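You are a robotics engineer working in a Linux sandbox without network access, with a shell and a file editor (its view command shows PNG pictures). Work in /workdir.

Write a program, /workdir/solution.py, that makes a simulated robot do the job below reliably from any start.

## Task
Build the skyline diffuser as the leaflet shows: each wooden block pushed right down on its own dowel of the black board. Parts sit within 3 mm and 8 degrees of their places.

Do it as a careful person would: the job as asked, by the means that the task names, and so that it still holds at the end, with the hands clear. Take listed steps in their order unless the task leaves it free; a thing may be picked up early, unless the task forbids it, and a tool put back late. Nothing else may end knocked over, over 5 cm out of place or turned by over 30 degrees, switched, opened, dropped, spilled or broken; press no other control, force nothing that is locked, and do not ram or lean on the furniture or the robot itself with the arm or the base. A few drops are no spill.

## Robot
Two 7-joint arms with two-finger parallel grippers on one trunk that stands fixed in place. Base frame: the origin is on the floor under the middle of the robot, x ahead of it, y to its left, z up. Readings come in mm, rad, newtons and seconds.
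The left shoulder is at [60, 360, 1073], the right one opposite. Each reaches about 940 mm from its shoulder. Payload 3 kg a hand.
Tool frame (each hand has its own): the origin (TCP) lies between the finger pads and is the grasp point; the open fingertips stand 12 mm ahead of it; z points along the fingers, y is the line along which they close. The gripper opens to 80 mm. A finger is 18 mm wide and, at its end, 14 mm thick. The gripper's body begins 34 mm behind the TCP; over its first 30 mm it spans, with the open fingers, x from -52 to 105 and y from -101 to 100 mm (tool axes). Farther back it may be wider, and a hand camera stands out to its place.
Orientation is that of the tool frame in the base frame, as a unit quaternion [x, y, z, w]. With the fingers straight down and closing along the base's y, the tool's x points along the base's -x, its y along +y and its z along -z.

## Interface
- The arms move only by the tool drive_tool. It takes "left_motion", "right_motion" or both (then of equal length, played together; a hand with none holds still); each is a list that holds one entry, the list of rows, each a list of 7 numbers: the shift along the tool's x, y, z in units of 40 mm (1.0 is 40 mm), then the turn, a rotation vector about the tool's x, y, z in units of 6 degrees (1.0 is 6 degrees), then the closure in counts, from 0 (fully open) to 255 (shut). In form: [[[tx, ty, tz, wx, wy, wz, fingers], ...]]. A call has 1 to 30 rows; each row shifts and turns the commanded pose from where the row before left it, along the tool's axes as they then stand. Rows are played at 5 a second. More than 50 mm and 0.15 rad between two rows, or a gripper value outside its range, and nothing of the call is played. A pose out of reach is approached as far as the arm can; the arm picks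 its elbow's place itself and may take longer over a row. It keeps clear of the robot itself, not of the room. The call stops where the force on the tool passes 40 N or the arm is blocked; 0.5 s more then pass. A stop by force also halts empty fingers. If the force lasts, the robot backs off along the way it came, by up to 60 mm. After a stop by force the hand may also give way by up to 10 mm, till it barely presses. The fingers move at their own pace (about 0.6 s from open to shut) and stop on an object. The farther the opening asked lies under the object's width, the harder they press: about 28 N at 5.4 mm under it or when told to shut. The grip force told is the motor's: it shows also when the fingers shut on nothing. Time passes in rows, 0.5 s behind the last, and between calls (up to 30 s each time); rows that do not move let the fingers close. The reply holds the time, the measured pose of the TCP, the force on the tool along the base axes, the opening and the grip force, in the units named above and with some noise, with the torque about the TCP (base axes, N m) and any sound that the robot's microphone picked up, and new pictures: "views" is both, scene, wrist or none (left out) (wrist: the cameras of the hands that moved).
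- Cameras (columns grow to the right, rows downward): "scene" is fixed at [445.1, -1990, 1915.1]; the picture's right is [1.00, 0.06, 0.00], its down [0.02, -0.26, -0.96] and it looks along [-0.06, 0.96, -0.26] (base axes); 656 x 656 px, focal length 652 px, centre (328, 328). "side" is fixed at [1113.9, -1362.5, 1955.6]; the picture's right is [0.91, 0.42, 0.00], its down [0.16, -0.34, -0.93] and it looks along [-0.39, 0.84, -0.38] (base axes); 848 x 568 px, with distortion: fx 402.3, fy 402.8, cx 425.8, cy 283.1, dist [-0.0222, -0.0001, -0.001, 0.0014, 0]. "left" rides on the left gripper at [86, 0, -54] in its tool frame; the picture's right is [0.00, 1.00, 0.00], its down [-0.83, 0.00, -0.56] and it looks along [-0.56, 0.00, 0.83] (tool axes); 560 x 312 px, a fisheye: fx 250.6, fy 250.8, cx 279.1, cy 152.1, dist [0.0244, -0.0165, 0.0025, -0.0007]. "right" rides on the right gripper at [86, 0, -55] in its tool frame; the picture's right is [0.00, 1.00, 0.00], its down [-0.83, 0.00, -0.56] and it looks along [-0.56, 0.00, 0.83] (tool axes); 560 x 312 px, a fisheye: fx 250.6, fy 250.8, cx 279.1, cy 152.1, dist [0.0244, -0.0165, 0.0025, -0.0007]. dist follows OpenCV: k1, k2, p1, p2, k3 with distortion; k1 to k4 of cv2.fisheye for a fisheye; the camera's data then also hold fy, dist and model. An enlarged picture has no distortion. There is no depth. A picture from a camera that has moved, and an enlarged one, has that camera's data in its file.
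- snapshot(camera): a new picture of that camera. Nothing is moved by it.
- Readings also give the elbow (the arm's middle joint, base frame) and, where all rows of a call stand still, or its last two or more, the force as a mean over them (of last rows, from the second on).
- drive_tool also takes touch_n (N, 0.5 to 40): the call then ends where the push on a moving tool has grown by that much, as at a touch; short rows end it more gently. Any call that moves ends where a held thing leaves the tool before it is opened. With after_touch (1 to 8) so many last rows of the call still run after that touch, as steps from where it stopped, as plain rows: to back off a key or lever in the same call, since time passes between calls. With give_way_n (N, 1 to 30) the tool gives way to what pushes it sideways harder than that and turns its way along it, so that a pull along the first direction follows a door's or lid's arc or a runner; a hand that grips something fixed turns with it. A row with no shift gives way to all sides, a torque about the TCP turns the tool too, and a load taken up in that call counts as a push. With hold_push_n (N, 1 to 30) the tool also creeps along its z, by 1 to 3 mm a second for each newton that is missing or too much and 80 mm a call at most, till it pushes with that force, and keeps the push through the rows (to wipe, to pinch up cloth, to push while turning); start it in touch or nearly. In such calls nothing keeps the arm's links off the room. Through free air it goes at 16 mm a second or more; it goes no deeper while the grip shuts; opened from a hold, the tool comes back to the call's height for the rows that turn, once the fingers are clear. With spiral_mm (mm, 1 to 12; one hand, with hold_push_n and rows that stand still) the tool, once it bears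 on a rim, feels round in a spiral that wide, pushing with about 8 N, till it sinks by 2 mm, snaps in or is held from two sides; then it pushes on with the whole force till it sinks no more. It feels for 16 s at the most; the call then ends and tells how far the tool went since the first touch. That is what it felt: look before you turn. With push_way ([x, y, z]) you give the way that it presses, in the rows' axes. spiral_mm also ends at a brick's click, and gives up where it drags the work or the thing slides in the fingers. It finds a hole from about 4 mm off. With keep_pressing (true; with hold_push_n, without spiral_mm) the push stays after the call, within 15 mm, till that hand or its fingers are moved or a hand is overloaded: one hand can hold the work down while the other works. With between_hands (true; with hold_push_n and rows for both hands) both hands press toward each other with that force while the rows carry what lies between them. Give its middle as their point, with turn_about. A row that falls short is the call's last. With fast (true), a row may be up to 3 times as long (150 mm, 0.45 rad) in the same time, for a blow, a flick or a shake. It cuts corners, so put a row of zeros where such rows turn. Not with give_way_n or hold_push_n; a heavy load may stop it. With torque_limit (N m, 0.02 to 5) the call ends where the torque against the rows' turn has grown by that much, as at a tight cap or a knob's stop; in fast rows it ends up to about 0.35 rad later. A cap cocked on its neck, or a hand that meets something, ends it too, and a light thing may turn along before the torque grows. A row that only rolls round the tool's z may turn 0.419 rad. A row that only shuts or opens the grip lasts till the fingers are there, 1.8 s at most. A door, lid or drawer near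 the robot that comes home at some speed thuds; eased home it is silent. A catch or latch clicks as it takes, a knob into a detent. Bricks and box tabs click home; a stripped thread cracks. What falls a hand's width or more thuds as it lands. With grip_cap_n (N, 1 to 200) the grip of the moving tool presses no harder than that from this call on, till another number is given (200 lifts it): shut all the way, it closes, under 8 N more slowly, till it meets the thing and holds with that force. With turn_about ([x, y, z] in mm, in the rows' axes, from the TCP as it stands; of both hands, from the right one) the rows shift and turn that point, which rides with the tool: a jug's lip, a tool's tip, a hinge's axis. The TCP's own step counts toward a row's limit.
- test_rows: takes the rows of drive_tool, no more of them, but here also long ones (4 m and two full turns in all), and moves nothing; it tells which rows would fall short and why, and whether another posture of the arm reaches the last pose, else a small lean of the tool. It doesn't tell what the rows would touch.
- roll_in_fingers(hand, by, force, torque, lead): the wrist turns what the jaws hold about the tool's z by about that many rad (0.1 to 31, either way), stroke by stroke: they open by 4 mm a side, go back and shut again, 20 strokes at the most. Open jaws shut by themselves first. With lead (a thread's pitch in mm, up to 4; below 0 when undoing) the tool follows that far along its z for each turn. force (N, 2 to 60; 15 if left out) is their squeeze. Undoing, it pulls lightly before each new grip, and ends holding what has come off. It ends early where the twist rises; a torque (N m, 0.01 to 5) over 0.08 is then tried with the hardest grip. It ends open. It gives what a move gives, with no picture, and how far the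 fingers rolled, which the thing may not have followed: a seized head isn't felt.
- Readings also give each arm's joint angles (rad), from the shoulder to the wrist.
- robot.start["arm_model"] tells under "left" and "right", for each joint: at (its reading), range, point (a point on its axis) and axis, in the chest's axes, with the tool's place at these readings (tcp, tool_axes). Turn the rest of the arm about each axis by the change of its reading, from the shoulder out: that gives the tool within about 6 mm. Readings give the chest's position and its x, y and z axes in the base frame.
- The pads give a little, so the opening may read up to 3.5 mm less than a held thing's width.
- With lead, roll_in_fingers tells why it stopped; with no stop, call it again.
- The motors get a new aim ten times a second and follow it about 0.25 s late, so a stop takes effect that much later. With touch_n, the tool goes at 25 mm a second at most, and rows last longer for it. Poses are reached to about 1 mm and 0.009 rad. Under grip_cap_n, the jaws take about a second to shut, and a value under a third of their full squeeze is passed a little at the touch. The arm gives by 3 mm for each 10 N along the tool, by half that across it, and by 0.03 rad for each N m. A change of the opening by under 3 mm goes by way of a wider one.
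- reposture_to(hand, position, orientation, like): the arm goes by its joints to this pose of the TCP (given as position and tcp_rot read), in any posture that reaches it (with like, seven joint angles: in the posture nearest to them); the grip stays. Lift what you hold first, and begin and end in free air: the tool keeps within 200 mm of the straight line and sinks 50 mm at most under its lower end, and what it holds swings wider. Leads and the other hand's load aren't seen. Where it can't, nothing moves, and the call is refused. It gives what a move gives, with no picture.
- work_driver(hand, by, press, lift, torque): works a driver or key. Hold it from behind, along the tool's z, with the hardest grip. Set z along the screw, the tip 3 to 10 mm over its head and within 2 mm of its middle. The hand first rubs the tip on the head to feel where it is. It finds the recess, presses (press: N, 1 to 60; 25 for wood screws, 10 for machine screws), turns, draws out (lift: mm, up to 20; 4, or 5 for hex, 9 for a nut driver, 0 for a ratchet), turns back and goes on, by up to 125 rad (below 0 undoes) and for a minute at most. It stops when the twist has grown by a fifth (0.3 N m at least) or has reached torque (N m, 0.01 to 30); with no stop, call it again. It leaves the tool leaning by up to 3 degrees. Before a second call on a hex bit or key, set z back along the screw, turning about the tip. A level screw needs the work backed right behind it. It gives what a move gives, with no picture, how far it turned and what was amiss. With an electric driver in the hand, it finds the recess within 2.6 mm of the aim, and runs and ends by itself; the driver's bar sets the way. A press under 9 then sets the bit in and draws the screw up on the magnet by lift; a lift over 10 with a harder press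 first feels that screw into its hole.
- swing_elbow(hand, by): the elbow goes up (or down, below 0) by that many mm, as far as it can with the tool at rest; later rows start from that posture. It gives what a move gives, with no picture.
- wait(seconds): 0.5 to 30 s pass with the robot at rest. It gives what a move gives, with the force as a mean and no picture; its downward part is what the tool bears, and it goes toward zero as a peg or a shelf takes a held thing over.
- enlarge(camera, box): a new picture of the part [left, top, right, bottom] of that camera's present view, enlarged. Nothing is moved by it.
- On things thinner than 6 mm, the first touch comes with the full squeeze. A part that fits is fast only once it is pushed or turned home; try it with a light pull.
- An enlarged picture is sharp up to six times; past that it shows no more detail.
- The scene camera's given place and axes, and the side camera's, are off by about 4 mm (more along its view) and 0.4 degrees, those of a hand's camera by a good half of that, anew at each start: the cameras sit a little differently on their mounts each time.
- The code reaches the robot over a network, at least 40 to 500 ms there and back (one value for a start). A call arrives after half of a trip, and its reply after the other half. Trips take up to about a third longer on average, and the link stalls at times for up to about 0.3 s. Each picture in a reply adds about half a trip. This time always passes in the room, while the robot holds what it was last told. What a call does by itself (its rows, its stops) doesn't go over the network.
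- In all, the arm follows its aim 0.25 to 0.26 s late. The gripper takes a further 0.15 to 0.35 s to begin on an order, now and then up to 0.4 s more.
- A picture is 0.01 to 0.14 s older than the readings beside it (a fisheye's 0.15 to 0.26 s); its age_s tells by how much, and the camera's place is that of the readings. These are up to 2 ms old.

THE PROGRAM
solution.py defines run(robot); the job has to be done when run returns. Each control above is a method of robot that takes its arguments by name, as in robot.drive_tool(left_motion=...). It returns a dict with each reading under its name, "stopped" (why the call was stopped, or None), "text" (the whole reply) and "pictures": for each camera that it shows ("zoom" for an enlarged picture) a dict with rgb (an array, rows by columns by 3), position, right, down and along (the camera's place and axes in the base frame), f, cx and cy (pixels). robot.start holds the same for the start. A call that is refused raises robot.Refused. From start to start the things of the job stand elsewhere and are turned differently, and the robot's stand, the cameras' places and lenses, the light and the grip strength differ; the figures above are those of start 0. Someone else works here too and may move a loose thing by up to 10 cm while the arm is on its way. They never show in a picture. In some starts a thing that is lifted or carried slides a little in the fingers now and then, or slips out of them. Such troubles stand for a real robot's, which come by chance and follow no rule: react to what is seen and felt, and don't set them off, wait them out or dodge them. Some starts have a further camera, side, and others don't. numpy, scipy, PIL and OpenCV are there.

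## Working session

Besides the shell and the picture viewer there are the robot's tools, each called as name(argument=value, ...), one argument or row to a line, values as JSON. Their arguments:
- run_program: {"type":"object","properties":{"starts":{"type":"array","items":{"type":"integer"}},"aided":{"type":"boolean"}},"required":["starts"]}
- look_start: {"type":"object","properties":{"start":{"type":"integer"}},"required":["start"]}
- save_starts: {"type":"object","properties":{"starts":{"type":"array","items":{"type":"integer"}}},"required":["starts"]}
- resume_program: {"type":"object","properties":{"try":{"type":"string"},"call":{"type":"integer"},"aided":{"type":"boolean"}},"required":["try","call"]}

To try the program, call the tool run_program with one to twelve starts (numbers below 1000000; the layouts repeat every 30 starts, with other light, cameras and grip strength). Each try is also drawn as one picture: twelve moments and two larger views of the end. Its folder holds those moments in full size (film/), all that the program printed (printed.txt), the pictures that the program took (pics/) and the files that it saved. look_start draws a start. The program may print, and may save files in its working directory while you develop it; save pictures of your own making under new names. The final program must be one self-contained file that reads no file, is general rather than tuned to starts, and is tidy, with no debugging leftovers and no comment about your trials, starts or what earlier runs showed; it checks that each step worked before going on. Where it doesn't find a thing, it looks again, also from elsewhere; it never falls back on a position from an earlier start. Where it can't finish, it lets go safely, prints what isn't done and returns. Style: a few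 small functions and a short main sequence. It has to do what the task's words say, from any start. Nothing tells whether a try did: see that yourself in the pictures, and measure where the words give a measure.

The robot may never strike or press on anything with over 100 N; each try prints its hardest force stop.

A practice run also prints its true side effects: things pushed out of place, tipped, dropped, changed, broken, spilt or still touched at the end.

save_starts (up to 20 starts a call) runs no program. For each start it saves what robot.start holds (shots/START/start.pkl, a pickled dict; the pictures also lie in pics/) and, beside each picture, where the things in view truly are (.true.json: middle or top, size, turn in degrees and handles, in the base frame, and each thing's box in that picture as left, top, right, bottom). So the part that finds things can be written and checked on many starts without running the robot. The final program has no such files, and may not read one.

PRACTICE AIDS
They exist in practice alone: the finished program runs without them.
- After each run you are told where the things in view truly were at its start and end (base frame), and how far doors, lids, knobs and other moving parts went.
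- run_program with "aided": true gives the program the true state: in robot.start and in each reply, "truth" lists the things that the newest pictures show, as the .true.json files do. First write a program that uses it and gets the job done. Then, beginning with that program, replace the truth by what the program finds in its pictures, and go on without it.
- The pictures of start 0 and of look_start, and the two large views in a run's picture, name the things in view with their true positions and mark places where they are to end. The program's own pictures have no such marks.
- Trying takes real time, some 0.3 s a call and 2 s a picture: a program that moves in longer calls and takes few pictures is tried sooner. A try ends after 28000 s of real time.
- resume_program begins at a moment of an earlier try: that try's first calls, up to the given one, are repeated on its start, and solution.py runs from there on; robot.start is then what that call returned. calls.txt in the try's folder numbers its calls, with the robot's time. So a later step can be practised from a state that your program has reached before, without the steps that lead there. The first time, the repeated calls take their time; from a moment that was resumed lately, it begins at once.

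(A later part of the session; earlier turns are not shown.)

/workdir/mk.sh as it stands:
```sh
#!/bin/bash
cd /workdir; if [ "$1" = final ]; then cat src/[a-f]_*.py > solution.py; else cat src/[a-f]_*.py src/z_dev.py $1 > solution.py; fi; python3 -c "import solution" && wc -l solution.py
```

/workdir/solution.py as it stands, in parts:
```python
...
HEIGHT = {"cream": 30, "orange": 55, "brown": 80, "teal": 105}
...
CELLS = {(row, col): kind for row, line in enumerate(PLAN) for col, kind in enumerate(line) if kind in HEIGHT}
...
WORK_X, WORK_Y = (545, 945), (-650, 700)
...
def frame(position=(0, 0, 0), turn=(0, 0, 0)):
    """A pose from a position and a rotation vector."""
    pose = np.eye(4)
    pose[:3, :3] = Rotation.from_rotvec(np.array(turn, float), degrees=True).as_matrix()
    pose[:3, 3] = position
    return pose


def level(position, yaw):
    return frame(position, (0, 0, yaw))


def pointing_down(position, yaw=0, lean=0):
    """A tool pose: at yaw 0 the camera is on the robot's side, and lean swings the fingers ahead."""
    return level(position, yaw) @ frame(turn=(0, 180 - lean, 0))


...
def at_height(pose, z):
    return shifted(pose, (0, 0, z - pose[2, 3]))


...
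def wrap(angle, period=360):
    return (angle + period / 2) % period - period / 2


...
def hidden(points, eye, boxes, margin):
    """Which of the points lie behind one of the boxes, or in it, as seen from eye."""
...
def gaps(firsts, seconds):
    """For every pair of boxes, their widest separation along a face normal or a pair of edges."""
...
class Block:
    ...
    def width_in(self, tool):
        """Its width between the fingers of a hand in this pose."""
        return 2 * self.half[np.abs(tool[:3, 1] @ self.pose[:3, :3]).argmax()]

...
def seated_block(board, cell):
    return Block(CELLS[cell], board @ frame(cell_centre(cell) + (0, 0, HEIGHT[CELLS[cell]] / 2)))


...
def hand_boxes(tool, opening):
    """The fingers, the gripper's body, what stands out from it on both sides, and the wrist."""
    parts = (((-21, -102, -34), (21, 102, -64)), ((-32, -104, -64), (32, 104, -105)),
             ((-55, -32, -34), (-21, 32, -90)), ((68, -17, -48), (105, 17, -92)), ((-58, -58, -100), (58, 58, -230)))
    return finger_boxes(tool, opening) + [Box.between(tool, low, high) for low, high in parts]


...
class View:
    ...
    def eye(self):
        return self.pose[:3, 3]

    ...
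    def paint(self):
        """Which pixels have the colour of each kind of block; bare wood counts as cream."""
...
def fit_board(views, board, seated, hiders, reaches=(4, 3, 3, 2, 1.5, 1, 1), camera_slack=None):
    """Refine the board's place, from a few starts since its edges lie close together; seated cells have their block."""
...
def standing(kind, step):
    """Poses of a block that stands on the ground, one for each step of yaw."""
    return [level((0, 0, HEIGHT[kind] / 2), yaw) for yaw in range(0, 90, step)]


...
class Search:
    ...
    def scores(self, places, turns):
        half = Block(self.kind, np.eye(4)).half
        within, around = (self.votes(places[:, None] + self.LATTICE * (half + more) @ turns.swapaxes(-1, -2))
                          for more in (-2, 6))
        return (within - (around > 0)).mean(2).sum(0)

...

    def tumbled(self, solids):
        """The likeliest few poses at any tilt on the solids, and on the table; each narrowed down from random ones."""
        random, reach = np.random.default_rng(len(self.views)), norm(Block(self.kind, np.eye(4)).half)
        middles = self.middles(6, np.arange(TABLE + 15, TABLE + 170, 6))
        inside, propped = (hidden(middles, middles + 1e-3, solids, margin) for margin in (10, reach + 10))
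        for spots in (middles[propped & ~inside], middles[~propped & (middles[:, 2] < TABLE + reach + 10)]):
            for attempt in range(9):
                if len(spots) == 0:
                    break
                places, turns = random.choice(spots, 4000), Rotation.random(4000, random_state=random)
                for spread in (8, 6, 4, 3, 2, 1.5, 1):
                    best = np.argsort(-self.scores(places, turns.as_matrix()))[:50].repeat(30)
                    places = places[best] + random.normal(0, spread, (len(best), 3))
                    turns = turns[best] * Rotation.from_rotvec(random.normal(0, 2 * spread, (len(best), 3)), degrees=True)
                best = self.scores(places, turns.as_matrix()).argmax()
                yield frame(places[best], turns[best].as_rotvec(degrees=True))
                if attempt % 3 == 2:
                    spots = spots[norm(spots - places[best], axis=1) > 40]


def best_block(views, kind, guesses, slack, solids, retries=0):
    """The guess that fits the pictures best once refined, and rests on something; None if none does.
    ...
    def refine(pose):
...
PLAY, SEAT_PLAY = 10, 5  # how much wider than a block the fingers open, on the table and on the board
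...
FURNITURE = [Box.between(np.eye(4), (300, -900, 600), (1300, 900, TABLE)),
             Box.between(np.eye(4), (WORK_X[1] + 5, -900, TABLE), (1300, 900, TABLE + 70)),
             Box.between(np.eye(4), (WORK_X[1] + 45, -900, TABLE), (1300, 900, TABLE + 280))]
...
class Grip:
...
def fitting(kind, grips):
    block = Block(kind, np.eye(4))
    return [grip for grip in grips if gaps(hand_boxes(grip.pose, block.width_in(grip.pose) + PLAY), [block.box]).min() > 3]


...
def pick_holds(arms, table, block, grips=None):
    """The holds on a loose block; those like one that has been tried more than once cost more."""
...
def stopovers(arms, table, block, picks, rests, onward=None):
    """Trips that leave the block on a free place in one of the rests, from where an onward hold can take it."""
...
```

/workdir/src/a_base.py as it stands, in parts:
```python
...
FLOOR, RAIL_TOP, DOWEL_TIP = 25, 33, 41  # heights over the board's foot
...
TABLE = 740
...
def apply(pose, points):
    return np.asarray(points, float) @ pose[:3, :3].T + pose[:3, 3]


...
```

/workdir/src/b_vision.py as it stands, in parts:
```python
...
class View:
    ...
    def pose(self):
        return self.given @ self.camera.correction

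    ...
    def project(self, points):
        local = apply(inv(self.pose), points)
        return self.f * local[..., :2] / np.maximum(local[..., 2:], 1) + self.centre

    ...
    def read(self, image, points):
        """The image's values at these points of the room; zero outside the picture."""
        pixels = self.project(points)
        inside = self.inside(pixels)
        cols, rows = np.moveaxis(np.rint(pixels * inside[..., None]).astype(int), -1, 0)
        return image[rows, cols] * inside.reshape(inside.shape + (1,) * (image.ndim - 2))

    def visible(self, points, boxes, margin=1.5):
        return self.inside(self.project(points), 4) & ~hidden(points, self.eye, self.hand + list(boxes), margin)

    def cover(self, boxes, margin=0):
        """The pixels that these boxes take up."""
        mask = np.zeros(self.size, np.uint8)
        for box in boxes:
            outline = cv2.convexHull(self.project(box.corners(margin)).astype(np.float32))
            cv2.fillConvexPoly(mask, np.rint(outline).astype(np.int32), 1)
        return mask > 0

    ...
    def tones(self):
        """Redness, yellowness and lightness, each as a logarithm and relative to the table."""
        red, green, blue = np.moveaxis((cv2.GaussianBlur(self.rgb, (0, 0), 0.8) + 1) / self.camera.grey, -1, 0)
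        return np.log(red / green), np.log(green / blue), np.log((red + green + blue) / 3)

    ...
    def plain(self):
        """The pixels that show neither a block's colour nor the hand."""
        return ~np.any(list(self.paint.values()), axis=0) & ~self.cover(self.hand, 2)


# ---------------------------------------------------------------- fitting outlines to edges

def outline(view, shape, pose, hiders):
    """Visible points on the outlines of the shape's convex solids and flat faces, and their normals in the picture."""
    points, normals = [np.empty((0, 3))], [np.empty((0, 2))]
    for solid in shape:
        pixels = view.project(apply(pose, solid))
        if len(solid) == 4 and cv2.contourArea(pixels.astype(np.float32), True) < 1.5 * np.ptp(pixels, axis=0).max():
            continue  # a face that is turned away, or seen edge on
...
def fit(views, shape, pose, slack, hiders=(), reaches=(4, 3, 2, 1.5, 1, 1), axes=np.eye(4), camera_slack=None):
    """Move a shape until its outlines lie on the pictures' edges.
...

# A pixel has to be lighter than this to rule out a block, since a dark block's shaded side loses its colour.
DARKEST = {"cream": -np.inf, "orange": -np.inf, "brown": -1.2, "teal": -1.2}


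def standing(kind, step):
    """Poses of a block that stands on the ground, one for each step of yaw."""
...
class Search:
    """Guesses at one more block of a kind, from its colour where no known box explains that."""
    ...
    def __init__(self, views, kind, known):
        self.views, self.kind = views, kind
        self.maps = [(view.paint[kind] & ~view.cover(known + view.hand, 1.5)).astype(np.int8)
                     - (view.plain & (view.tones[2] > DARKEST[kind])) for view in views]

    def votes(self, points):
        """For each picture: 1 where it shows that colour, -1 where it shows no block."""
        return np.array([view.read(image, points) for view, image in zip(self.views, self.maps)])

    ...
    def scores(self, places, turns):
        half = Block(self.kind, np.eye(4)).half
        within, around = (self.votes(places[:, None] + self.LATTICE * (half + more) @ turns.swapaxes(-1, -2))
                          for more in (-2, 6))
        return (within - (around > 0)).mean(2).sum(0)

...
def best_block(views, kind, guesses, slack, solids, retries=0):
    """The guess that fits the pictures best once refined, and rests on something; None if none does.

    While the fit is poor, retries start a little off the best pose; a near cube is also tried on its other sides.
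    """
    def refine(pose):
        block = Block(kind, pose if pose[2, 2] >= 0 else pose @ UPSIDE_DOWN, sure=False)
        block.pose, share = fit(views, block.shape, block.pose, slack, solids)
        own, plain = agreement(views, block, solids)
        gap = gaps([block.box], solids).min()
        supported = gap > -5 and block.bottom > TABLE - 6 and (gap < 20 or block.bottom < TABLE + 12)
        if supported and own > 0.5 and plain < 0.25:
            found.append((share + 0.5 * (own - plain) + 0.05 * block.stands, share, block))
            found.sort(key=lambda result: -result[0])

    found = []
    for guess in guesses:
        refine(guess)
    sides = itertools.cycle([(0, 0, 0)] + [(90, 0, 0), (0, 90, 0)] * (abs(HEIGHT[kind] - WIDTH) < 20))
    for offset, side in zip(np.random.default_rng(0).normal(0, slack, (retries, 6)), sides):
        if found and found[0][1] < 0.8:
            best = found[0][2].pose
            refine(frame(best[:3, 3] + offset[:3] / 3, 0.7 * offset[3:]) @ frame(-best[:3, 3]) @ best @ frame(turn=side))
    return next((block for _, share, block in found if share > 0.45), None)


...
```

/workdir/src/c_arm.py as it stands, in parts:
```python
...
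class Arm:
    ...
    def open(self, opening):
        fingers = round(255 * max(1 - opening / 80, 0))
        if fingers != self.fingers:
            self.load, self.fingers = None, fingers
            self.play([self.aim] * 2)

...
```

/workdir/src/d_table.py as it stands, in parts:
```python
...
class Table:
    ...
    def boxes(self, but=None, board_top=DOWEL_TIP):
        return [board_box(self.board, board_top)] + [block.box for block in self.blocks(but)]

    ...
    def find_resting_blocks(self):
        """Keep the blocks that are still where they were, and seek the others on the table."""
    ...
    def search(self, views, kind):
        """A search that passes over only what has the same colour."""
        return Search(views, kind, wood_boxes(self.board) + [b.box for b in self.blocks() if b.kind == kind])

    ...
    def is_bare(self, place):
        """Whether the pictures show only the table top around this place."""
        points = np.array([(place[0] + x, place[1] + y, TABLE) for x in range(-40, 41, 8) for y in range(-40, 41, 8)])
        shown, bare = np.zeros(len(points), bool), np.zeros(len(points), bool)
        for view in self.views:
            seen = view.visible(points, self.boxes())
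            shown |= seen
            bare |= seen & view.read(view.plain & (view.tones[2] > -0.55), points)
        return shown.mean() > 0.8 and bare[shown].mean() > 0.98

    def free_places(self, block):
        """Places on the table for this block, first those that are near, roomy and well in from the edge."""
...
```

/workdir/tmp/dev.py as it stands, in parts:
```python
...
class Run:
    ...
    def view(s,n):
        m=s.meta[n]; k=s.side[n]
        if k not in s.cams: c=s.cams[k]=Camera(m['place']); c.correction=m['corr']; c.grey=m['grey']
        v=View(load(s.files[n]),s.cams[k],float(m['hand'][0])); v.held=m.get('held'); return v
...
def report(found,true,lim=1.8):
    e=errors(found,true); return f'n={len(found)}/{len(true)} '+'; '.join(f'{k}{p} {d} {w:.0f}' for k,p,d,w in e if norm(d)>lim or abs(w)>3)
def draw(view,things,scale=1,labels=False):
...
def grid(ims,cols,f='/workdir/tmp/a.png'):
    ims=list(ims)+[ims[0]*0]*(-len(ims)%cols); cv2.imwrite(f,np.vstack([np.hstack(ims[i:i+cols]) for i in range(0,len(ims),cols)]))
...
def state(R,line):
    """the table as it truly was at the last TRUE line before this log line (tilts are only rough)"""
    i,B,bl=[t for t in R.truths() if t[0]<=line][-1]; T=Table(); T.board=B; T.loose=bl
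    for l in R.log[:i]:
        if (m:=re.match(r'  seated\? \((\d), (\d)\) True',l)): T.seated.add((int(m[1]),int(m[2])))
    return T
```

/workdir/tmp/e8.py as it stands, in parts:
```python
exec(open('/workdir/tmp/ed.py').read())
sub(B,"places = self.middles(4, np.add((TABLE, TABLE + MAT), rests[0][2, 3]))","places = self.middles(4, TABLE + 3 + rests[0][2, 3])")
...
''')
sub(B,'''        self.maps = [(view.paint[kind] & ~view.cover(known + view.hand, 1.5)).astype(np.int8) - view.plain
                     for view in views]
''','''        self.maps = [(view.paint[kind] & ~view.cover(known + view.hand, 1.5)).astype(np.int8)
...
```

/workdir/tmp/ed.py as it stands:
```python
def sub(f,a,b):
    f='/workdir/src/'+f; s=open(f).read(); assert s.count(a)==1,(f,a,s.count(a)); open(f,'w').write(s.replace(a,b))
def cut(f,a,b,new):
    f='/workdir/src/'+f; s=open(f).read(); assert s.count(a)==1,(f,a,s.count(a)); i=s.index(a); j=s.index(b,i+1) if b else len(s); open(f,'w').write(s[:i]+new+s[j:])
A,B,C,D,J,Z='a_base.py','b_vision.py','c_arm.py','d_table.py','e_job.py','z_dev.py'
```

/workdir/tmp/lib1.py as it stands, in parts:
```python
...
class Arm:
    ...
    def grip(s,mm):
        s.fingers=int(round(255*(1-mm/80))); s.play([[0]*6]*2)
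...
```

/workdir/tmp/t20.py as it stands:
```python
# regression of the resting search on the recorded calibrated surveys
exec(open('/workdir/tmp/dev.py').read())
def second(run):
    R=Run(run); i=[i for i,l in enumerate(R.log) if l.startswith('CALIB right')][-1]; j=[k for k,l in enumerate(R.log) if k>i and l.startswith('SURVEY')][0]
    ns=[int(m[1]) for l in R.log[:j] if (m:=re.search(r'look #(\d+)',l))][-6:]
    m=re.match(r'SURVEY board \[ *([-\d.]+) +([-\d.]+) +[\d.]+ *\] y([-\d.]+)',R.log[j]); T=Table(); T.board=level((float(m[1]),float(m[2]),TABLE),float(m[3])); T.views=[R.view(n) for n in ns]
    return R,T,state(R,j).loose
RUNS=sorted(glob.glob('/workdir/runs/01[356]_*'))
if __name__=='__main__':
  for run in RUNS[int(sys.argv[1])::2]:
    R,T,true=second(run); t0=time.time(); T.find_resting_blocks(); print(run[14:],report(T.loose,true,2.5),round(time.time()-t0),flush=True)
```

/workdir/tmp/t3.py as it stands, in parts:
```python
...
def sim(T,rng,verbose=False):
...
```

```bash
cd /workdir; export OMP_NUM_THREADS=1 OPENBLAS_NUM_THREADS=1
cat > tmp/t22.py <<'E'
exec(open('/workdir/tmp/t20.py').read().split("if __name__")[0])
np.set_printoptions(precision=2)
for run,at in (('016_start4',(669,360)),('016_start10',(646,347)),('015_start10',(646,347))):
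    R,T,true=second(run); b=min(true,key=lambda b:norm(b.pose[:2,3]-at)); V=T.views
    T.loose=[x for x in true if x is not b and x.kind in('teal','brown')]
    S=Search(V,'brown',T.boxes()); pts=apply(b.pose,S.LATTICE*(b.half-2)); votes=S.votes(pts); print(run,'within',votes.mean(1),'around',(S.votes(apply(b.pose,S.LATTICE*(b.half+6)))>0).mean(1))
    for v,vt in list(zip(V,votes))[:3]:
        bad=pts[vt<0]; print('   neg',len(bad),'z',sorted(set(bad[:,2].round())),'tones',[np.median(v.read(t,bad)).round(2).item() for t in v.tones], 'light range',np.percentile(v.read(v.tones[2],bad),(10,90)) if len(bad) else '')
    for m in (3,4,5,6): print('   margin',m,(S.votes(apply(b.pose,S.LATTICE*(b.half-m)))).mean(1)[:3])
E
python3 tmp/t22.py
```

```text
016_start4 within [0.4 0.2 0.1 0.  0.  0. ] around [0.4  0.2  0.35 0.   0.   0.  ]
   neg 6 z [np.float64(742.0), np.float64(780.0), np.float64(818.0)] tones [0.07000000029802322, 0.029999999329447746, -0.5600000023841858] light range [-0.88 -0.37]
   neg 8 z [np.float64(742.0), np.float64(780.0)] tones [0.11999999731779099, 0.05999999865889549, -0.5899999737739563] light range [-0.69 -0.44]
   neg 9 z [np.float64(742.0), np.float64(780.0), np.float64(818.0)] tones [0.10000000149011612, 0.07000000029802322, -0.8199999928474426] light range [-0.98 -0.46]
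   margin 3 [0.6 0.6 0.5]
   margin 4 [0.7 0.7 0.5]
   margin 5 [0.85 0.8  0.6 ]
   margin 6 [0.9 0.9 0.6]
016_start10 within [0.85 0.6  0.6  0.   0.   0.  ] around [0.15 0.1  0.15 0.   0.   0.  ]
   neg 1 z [np.float64(742.0)] tones [0.12999999523162842, 0.09000000357627869, -0.9399999976158142] light range [-0.94 -0.94]
   neg 4 z [np.float64(742.0), np.float64(780.0)] tones [0.10999999940395355, 0.07000000029802322, -0.7699999809265137] light range [-0.82 -0.58]
   neg 4 z [np.float64(742.0), np.float64(780.0)] tones [0.09000000357627869, 0.05999999865889549, -0.7599999904632568] light range [-1.03 -0.55]
   margin 3 [1.  0.7 0.6]
   margin 4 [1.  0.8 0.7]
   margin 5 [1.  0.9 0.8]
   margin 6 [1.  0.9 0.7]
015_start10 within [0.8 0.6 0.5 0.  0.  0. ] around [0.1  0.1  0.15 0.   0.   0.  ]
   neg 2 z [np.float64(742.0)] tones [0.11999999731779099, 0.07999999821186066, -1.1200000047683716] light range [-1.17 -1.07]
   neg 4 z [np.float64(742.0), np.float64(780.0)] tones [0.10999999940395355, 0.07000000029802322, -0.800000011920929] light range [-0.84 -0.65]
   neg 5 z [np.float64(742.0), np.float64(780.0), np.float64(818.0)] tones [0.11999999731779099, 0.07999999821186066, -0.7200000286102295] light range [-1.09 -0.53]
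   margin 3 [1.  0.7 0.8]
   margin 4 [1.  0.7 0.8]
   margin 5 [1.  0.9 0.7]
   margin 6 [1.  1.  0.7]
```

```bash
cd /workdir; export OMP_NUM_THREADS=1 OPENBLAS_NUM_THREADS=1
cat > tmp/e9.py <<'E'
exec(open('/workdir/tmp/ed.py').read())
sub(B,'''# A pixel has to be lighter than this to rule out a block, since a dark block's shaded side loses its colour.
DARKEST = {"cream": -np.inf, "orange": -np.inf, "brown": -1.2, "teal": -1.2}


''','')
sub(B,'''                     - (view.plain & (view.tones[2] > DARKEST[kind])) for view in views]''','''                     - cv2.erode(view.plain.astype(np.uint8), np.ones((ERODE, ERODE))).astype(np.int8) for view in views]''')
sub(B,"for more in (-2, 6))","for more in (-INNER, 6))")
E
python3 tmp/e9.py
cat > tmp/t23.py <<'E'
exec(open('/workdir/tmp/t20.py').read().split("if __name__")[0])
ERODE,INNER=int(sys.argv[1]),float(sys.argv[2])
for run in RUNS:
    R,T,true=second(run); t0=time.time(); T.find_resting_blocks(); sh=sorted(round(fit(T.views,b.shape,b.pose,(.1,)*6,T.boxes(b,FLOOR),(1,))[1],2) for b in T.loose)
    print(run[14:],report(T.loose,true,4.5),[float(x) for x in sh[:2]],round(time.time()-t0),flush=True)
E
(python3 tmp/t23.py 1 4 > tmp/o0 &  python3 tmp/t23.py 5 3 > tmp/o1; wait) ; cut -c1-120 tmp/o0; echo; cut -c1-120 tmp/o1
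```

```text
Still running in the background as job /tmp/bash_jobs.1000/3d5daff9f1ff (pid 31237).
```

```bash
cat /tmp/bash_jobs.1000/3d5daff9f1ff/std*
```

```text
013_start15 n=15/15  [0.72, 0.77] 38
013_start19 n=15/15  [0.66, 0.66] 53
013_start21 n=15/15  [0.64, 0.64] 62
013_start23 n=15/15  [0.79, 0.8] 43
013_start25 n=15/15  [0.62, 0.67] 53
013_start3 n=15/15  [0.82, 0.83] 39
013_start5 n=15/15  [0.72, 0.73] 52
015_start10 n=15/15  [0.59, 0.61] 61
015_start11 n=15/15  [0.66, 0.69] 50
015_start16 n=15/15  [0.74, 0.78] 43
015_start4 n=15/15  [0.74, 0.74] 39
015_start6 n=15/15  [0.62, 0.64] 50
015_start7 n=15/15 o[ 773 -383] [ 1.2  0.4 -0.2] 3 [0.62, 0.64] 56
015_start9 n=15/15  [0.8, 0.8] 37
016_start10 n=15/15  [0.7, 0.73] 46
016_start11 n=15/15  [0.77, 0.79] 37
016_start12 n=15/15  [0.71, 0.73] 44
016_start13 n=15/15  [0.67, 0.71] 46
016_start14 n=15/15  [0.72, 0.76] 42
016_start4 n=15/15  [0.67, 0.7] 41
016_start9 n=15/15  [0.74, 0.76] 46

013_start15 n=15/15  [0.72, 0.77] 39
013_start19 n=15/15  [0.65, 0.67] 51
013_start21 n=15/15  [0.63, 0.66] 63
013_start23 n=15/15  [0.79, 0.79] 47
013_start25 n=15/15  [0.62, 0.67] 55
013_start3 n=15/15  [0.82, 0.83] 42
013_start5 n=15/15  [0.71, 0.72] 53
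015_start10 n=15/15  [0.59, 0.61] 61
015_start11 n=15/15  [0.66, 0.69] 51
015_start16 n=15/15  [0.73, 0.78] 39
015_start4 n=15/15  [0.73, 0.74] 41
015_start6 n=15/15  [0.62, 0.64] 49
015_start7 n=15/15  [0.62, 0.65] 57
015_start9 n=15/15  [0.79, 0.8] 40
016_start10 n=15/15  [0.7, 0.74] 46
016_start11 n=15/15  [0.79, 0.8] 37
016_start12 n=15/15  [0.71, 0.73] 45
016_start13 n=15/15 c[ 774 -122] [-0.3  6.8 -3.3] 38 [0.57, 0.71] 46
016_start14 n=15/15  [0.74, 0.75] 41
016_start4 n=15/15  [0.68, 0.7] 44
016_start9 n=15/15  [0.74, 0.76] 46
```

```bash
cd /workdir; export OMP_NUM_THREADS=1 OPENBLAS_NUM_THREADS=1
cat > tmp/e10.py <<'E'
exec(open('/workdir/tmp/ed.py').read())
sub(B,'''astype(np.int8)
                     - cv2.erode(view.plain.astype(np.uint8), np.ones((ERODE, ERODE))).astype(np.int8) for view in views]''','''astype(np.int8) - view.plain
                     for view in views]''')
sub(B,"for more in (-INNER, 6))","for more in (-4, 6))")
sub(B,"in found if share > 0.45), None)","in found if share > 0.5), None)")
sub(B,'''& ~self.cover(self.hand, 2)

''','''& ~self.cover(self.hand, 2)

    @cached_property
    def bare(self):
        """The pixels that show the table top, with nothing coloured, dark or thin close by."""
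        red, yellow, light = self.tones
        even = np.abs(light - cv2.GaussianBlur(light, (0, 0), 4)) < 0.12
        grey = self.plain & (np.abs(red) < 0.12) & (np.abs(yellow) < 0.15) & (light > -0.55)
        return cv2.erode((grey & even).astype(np.uint8), np.ones((5, 5))) > 0

''')
sub(D,"for x in range(-40, 41, 8) for y in range(-40, 41, 8)])","for x in range(-40, 41, 4) for y in range(-40, 41, 4)])")
sub(D,'''            seen = view.visible(points, self.boxes())''','''            seen = view.visible(points, self.boxes(), 5)''')
sub(D,"view.read(view.plain & (view.tones[2] > -0.55), points)","view.read(view.bare, points)")
E
python3 tmp/e10.py
cat > tmp/t24.py <<'E'
exec(open('/workdir/tmp/t20.py').read().split("if __name__")[0])
def old(self,place):
    points = np.array([(place[0] + x, place[1] + y, TABLE) for x in range(-40, 41, 8) for y in range(-40, 41, 8)])
    shown, bare = np.zeros(len(points), bool), np.zeros(len(points), bool)
    for view in self.views:
        seen = view.visible(points, self.boxes()); shown |= seen; bare |= seen & view.read(view.plain & (view.tones[2] > -0.55), points)
    return shown.mean() > 0.8 and bare[shown].mean() > 0.98
ims=[]
for run in RUNS:
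    R,T,true=second(run); T.loose=true; b=true[4]; t0=time.time(); new=T.free_places(b); t=time.time()-t0; T.is_bare=lambda p: old(T,p); was=T.free_places(b)
    print(run[14:],len(was),len(new),'right side',sum(p[1]<0 for p in was),sum(p[1]<0 for p in new),'%.1fs'%t)
    if run[14:] in('016_start13','013_start25','016_start12','013_start21'):
      for v in (T.views[2],T.views[4]):
        im=np.ascontiguousarray(draw(v,[]))
        for p in was: cv2.circle(im,tuple(int(x) for x in v.project(p)),4,(0,0,255),-1)
        for p in new: cv2.circle(im,tuple(int(x) for x in v.project(p)),4,(0,255,0),-1)
        ims.append(im[:300])
grid(ims,2)
E
python3 tmp/t24.py
```

```text
013_start15 59 52 right side 22 19 4.0s
013_start19 56 45 right side 20 16 3.4s
013_start21 37 25 right side 18 18 2.8s
013_start23 55 48 right side 18 18 4.0s
013_start25 45 40 right side 22 21 2.9s
013_start3 67 52 right side 19 18 4.0s
013_start5 42 38 right side 21 18 3.8s
015_start10 37 37 right side 18 18 3.8s
015_start11 52 52 right side 18 18 4.0s
015_start16 39 38 right side 18 18 3.1s
015_start4 39 37 right side 15 14 3.4s
015_start6 51 50 right side 21 21 4.0s
015_start7 45 37 right side 18 18 3.5s
015_start9 55 54 right side 17 17 3.9s
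016_start10 37 37 right side 18 18 3.8s
016_start11 52 52 right side 18 18 4.1s
016_start12 56 51 right side 21 21 4.0s
016_start13 37 33 right side 18 18 3.4s
016_start14 50 47 right side 18 16 3.1s
016_start4 39 36 right side 15 12 3.6s
016_start9 56 55 right side 19 18 3.5s
```

View /workdir/tmp/a.png

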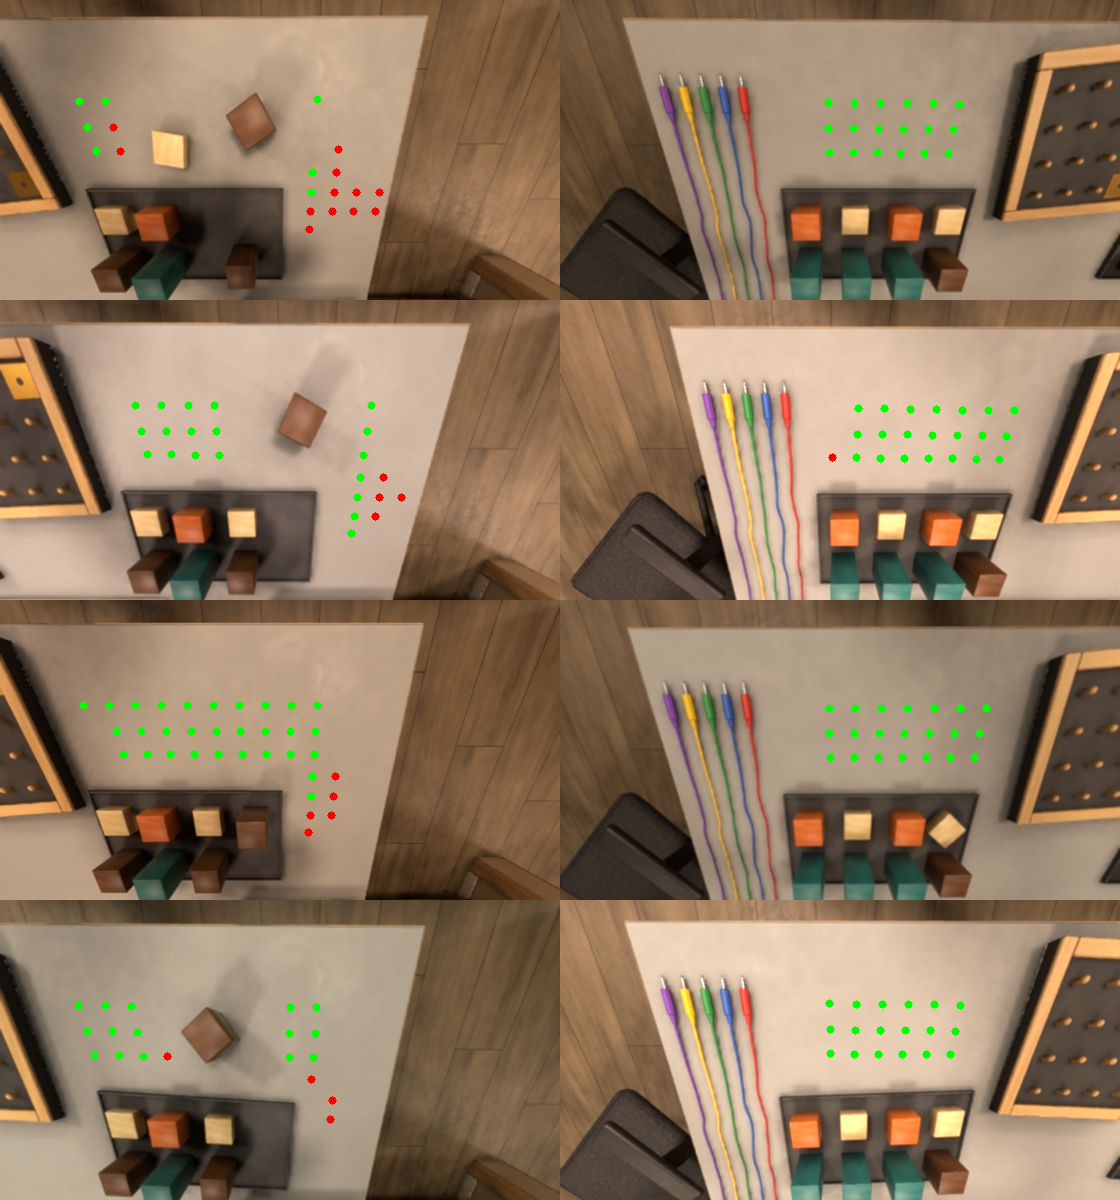

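```bash
cd /workdir; export OMP_NUM_THREADS=1 OPENBLAS_NUM_THREADS=1
cat > tmp/t25.py <<'E'
exec(open('/workdir/tmp/t3.py').read().split("if __name__")[0])
exec(open('/workdir/tmp/t20.py').read().split("if __name__")[0].split("read())",1)[1])
if sys.argv[1]=='0':
    R=Run('016_start13'); T=state(R,620); last=max(i for i,l in enumerate(R.log[:620]) if l.startswith('SURVEY'))
    T.views=[R.view(n) for n in [int(m[1]) for l in R.log[:last] if (m:=re.search(r'look #(\d+)',l))][-14:]]
    P=T.free_places(T.loose[0]); print('14 views:',len(P),'y range',min(p[1] for p in P),max(p[1] for p in P),'cable spot',T.is_bare((680,-405)),flush=True)
seen=set()
runs=[r for r in RUNS if not (r.split('start')[1] in seen or seen.add(r.split('start')[1]))]
for run in runs[int(sys.argv[1])::2]:
    R,T,true=second(run); T.loose=true; t0=time.time(); print(run[14:],sim(T,None),round(time.time()-t0),flush=True)
E
(python3 tmp/t25.py 0 > tmp/o0 2>&1 &  python3 tmp/t25.py 1 > tmp/o1 2>&1; wait) ; cut -c1-140 tmp/o0 tmp/o1
```

```text
  File "/workdir/tmp/t25.py", line 5
    T.views=[R.view(n) for n in [int(m[1]) for l in R.log[:last] if (m:=re.search(r'look #(\d+)',l))][-14:]]
                                                                     ^^^^^^^^^^^^^^^^^^^^^^^^^^^^^^
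SyntaxError: assignment expression cannot be used in a comprehension iterable expression
  File "/workdir/tmp/t25.py", line 5
    T.views=[R.view(n) for n in [int(m[1]) for l in R.log[:last] if (m:=re.search(r'look #(\d+)',l))][-14:]]
                                                                     ^^^^^^^^^^^^^^^^^^^^^^^^^^^^^^
SyntaxError: assignment expression cannot be used in a comprehension iterable expression
```

```bash
cd /workdir; export OMP_NUM_THREADS=1 OPENBLAS_NUM_THREADS=1
python3 - <<'E'
s=open('/workdir/tmp/t25.py').read()
s=s.replace("""[int(m[1]) for l in R.log[:last] if (m:=re.search(r'look #(\\d+)',l))][-14:]]""","""list(map(int,re.findall(r'look #(\\d+)',' '.join(R.log[:last]))))[-14:]]""")
open('/workdir/tmp/t25.py','w').write(s)
E
(timeout 570 python3 tmp/t25.py 0 > tmp/o0 2>&1 &  timeout 570 python3 tmp/t25.py 1 > tmp/o1 2>&1; wait) ; cut -c1-140 tmp/o0 tmp/o1
```

```text
14 views: 33 y range -300 540 cable spot False
013_start15 ok maxcost 46 c:b[770 610] 43
013_start21 ok maxcost 39  32
013_start25 ok maxcost 46  37
013_start5 ok maxcost 37  35
015_start11 ok maxcost 37 c:b[770 505] 46
015_start4 ok maxcost 36 c:b[800 505] 41
015_start7 ok maxcost 37 c:b[800 505] 45
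016_start12 ok maxcost 40 c:b[740 540] 40
016_start14 ok maxcost 42 c:b[710 505] 37
013_start19 ok maxcost 45 c:b[680 575] 40
013_start23 ok maxcost 39 c:b[680 435] 43
013_start3 ok maxcost 37 c:b[770 505] 45
015_start10 ok maxcost 37 c:b[800 505] 47
015_start16 ok maxcost 37 c:b[800 505] 39
015_start6 ok maxcost 40 c:b[740 540] 43
015_start9 ok maxcost 37 c:b[770 505] 43
016_start13 ok maxcost 41 c:b[680 539] 48
```

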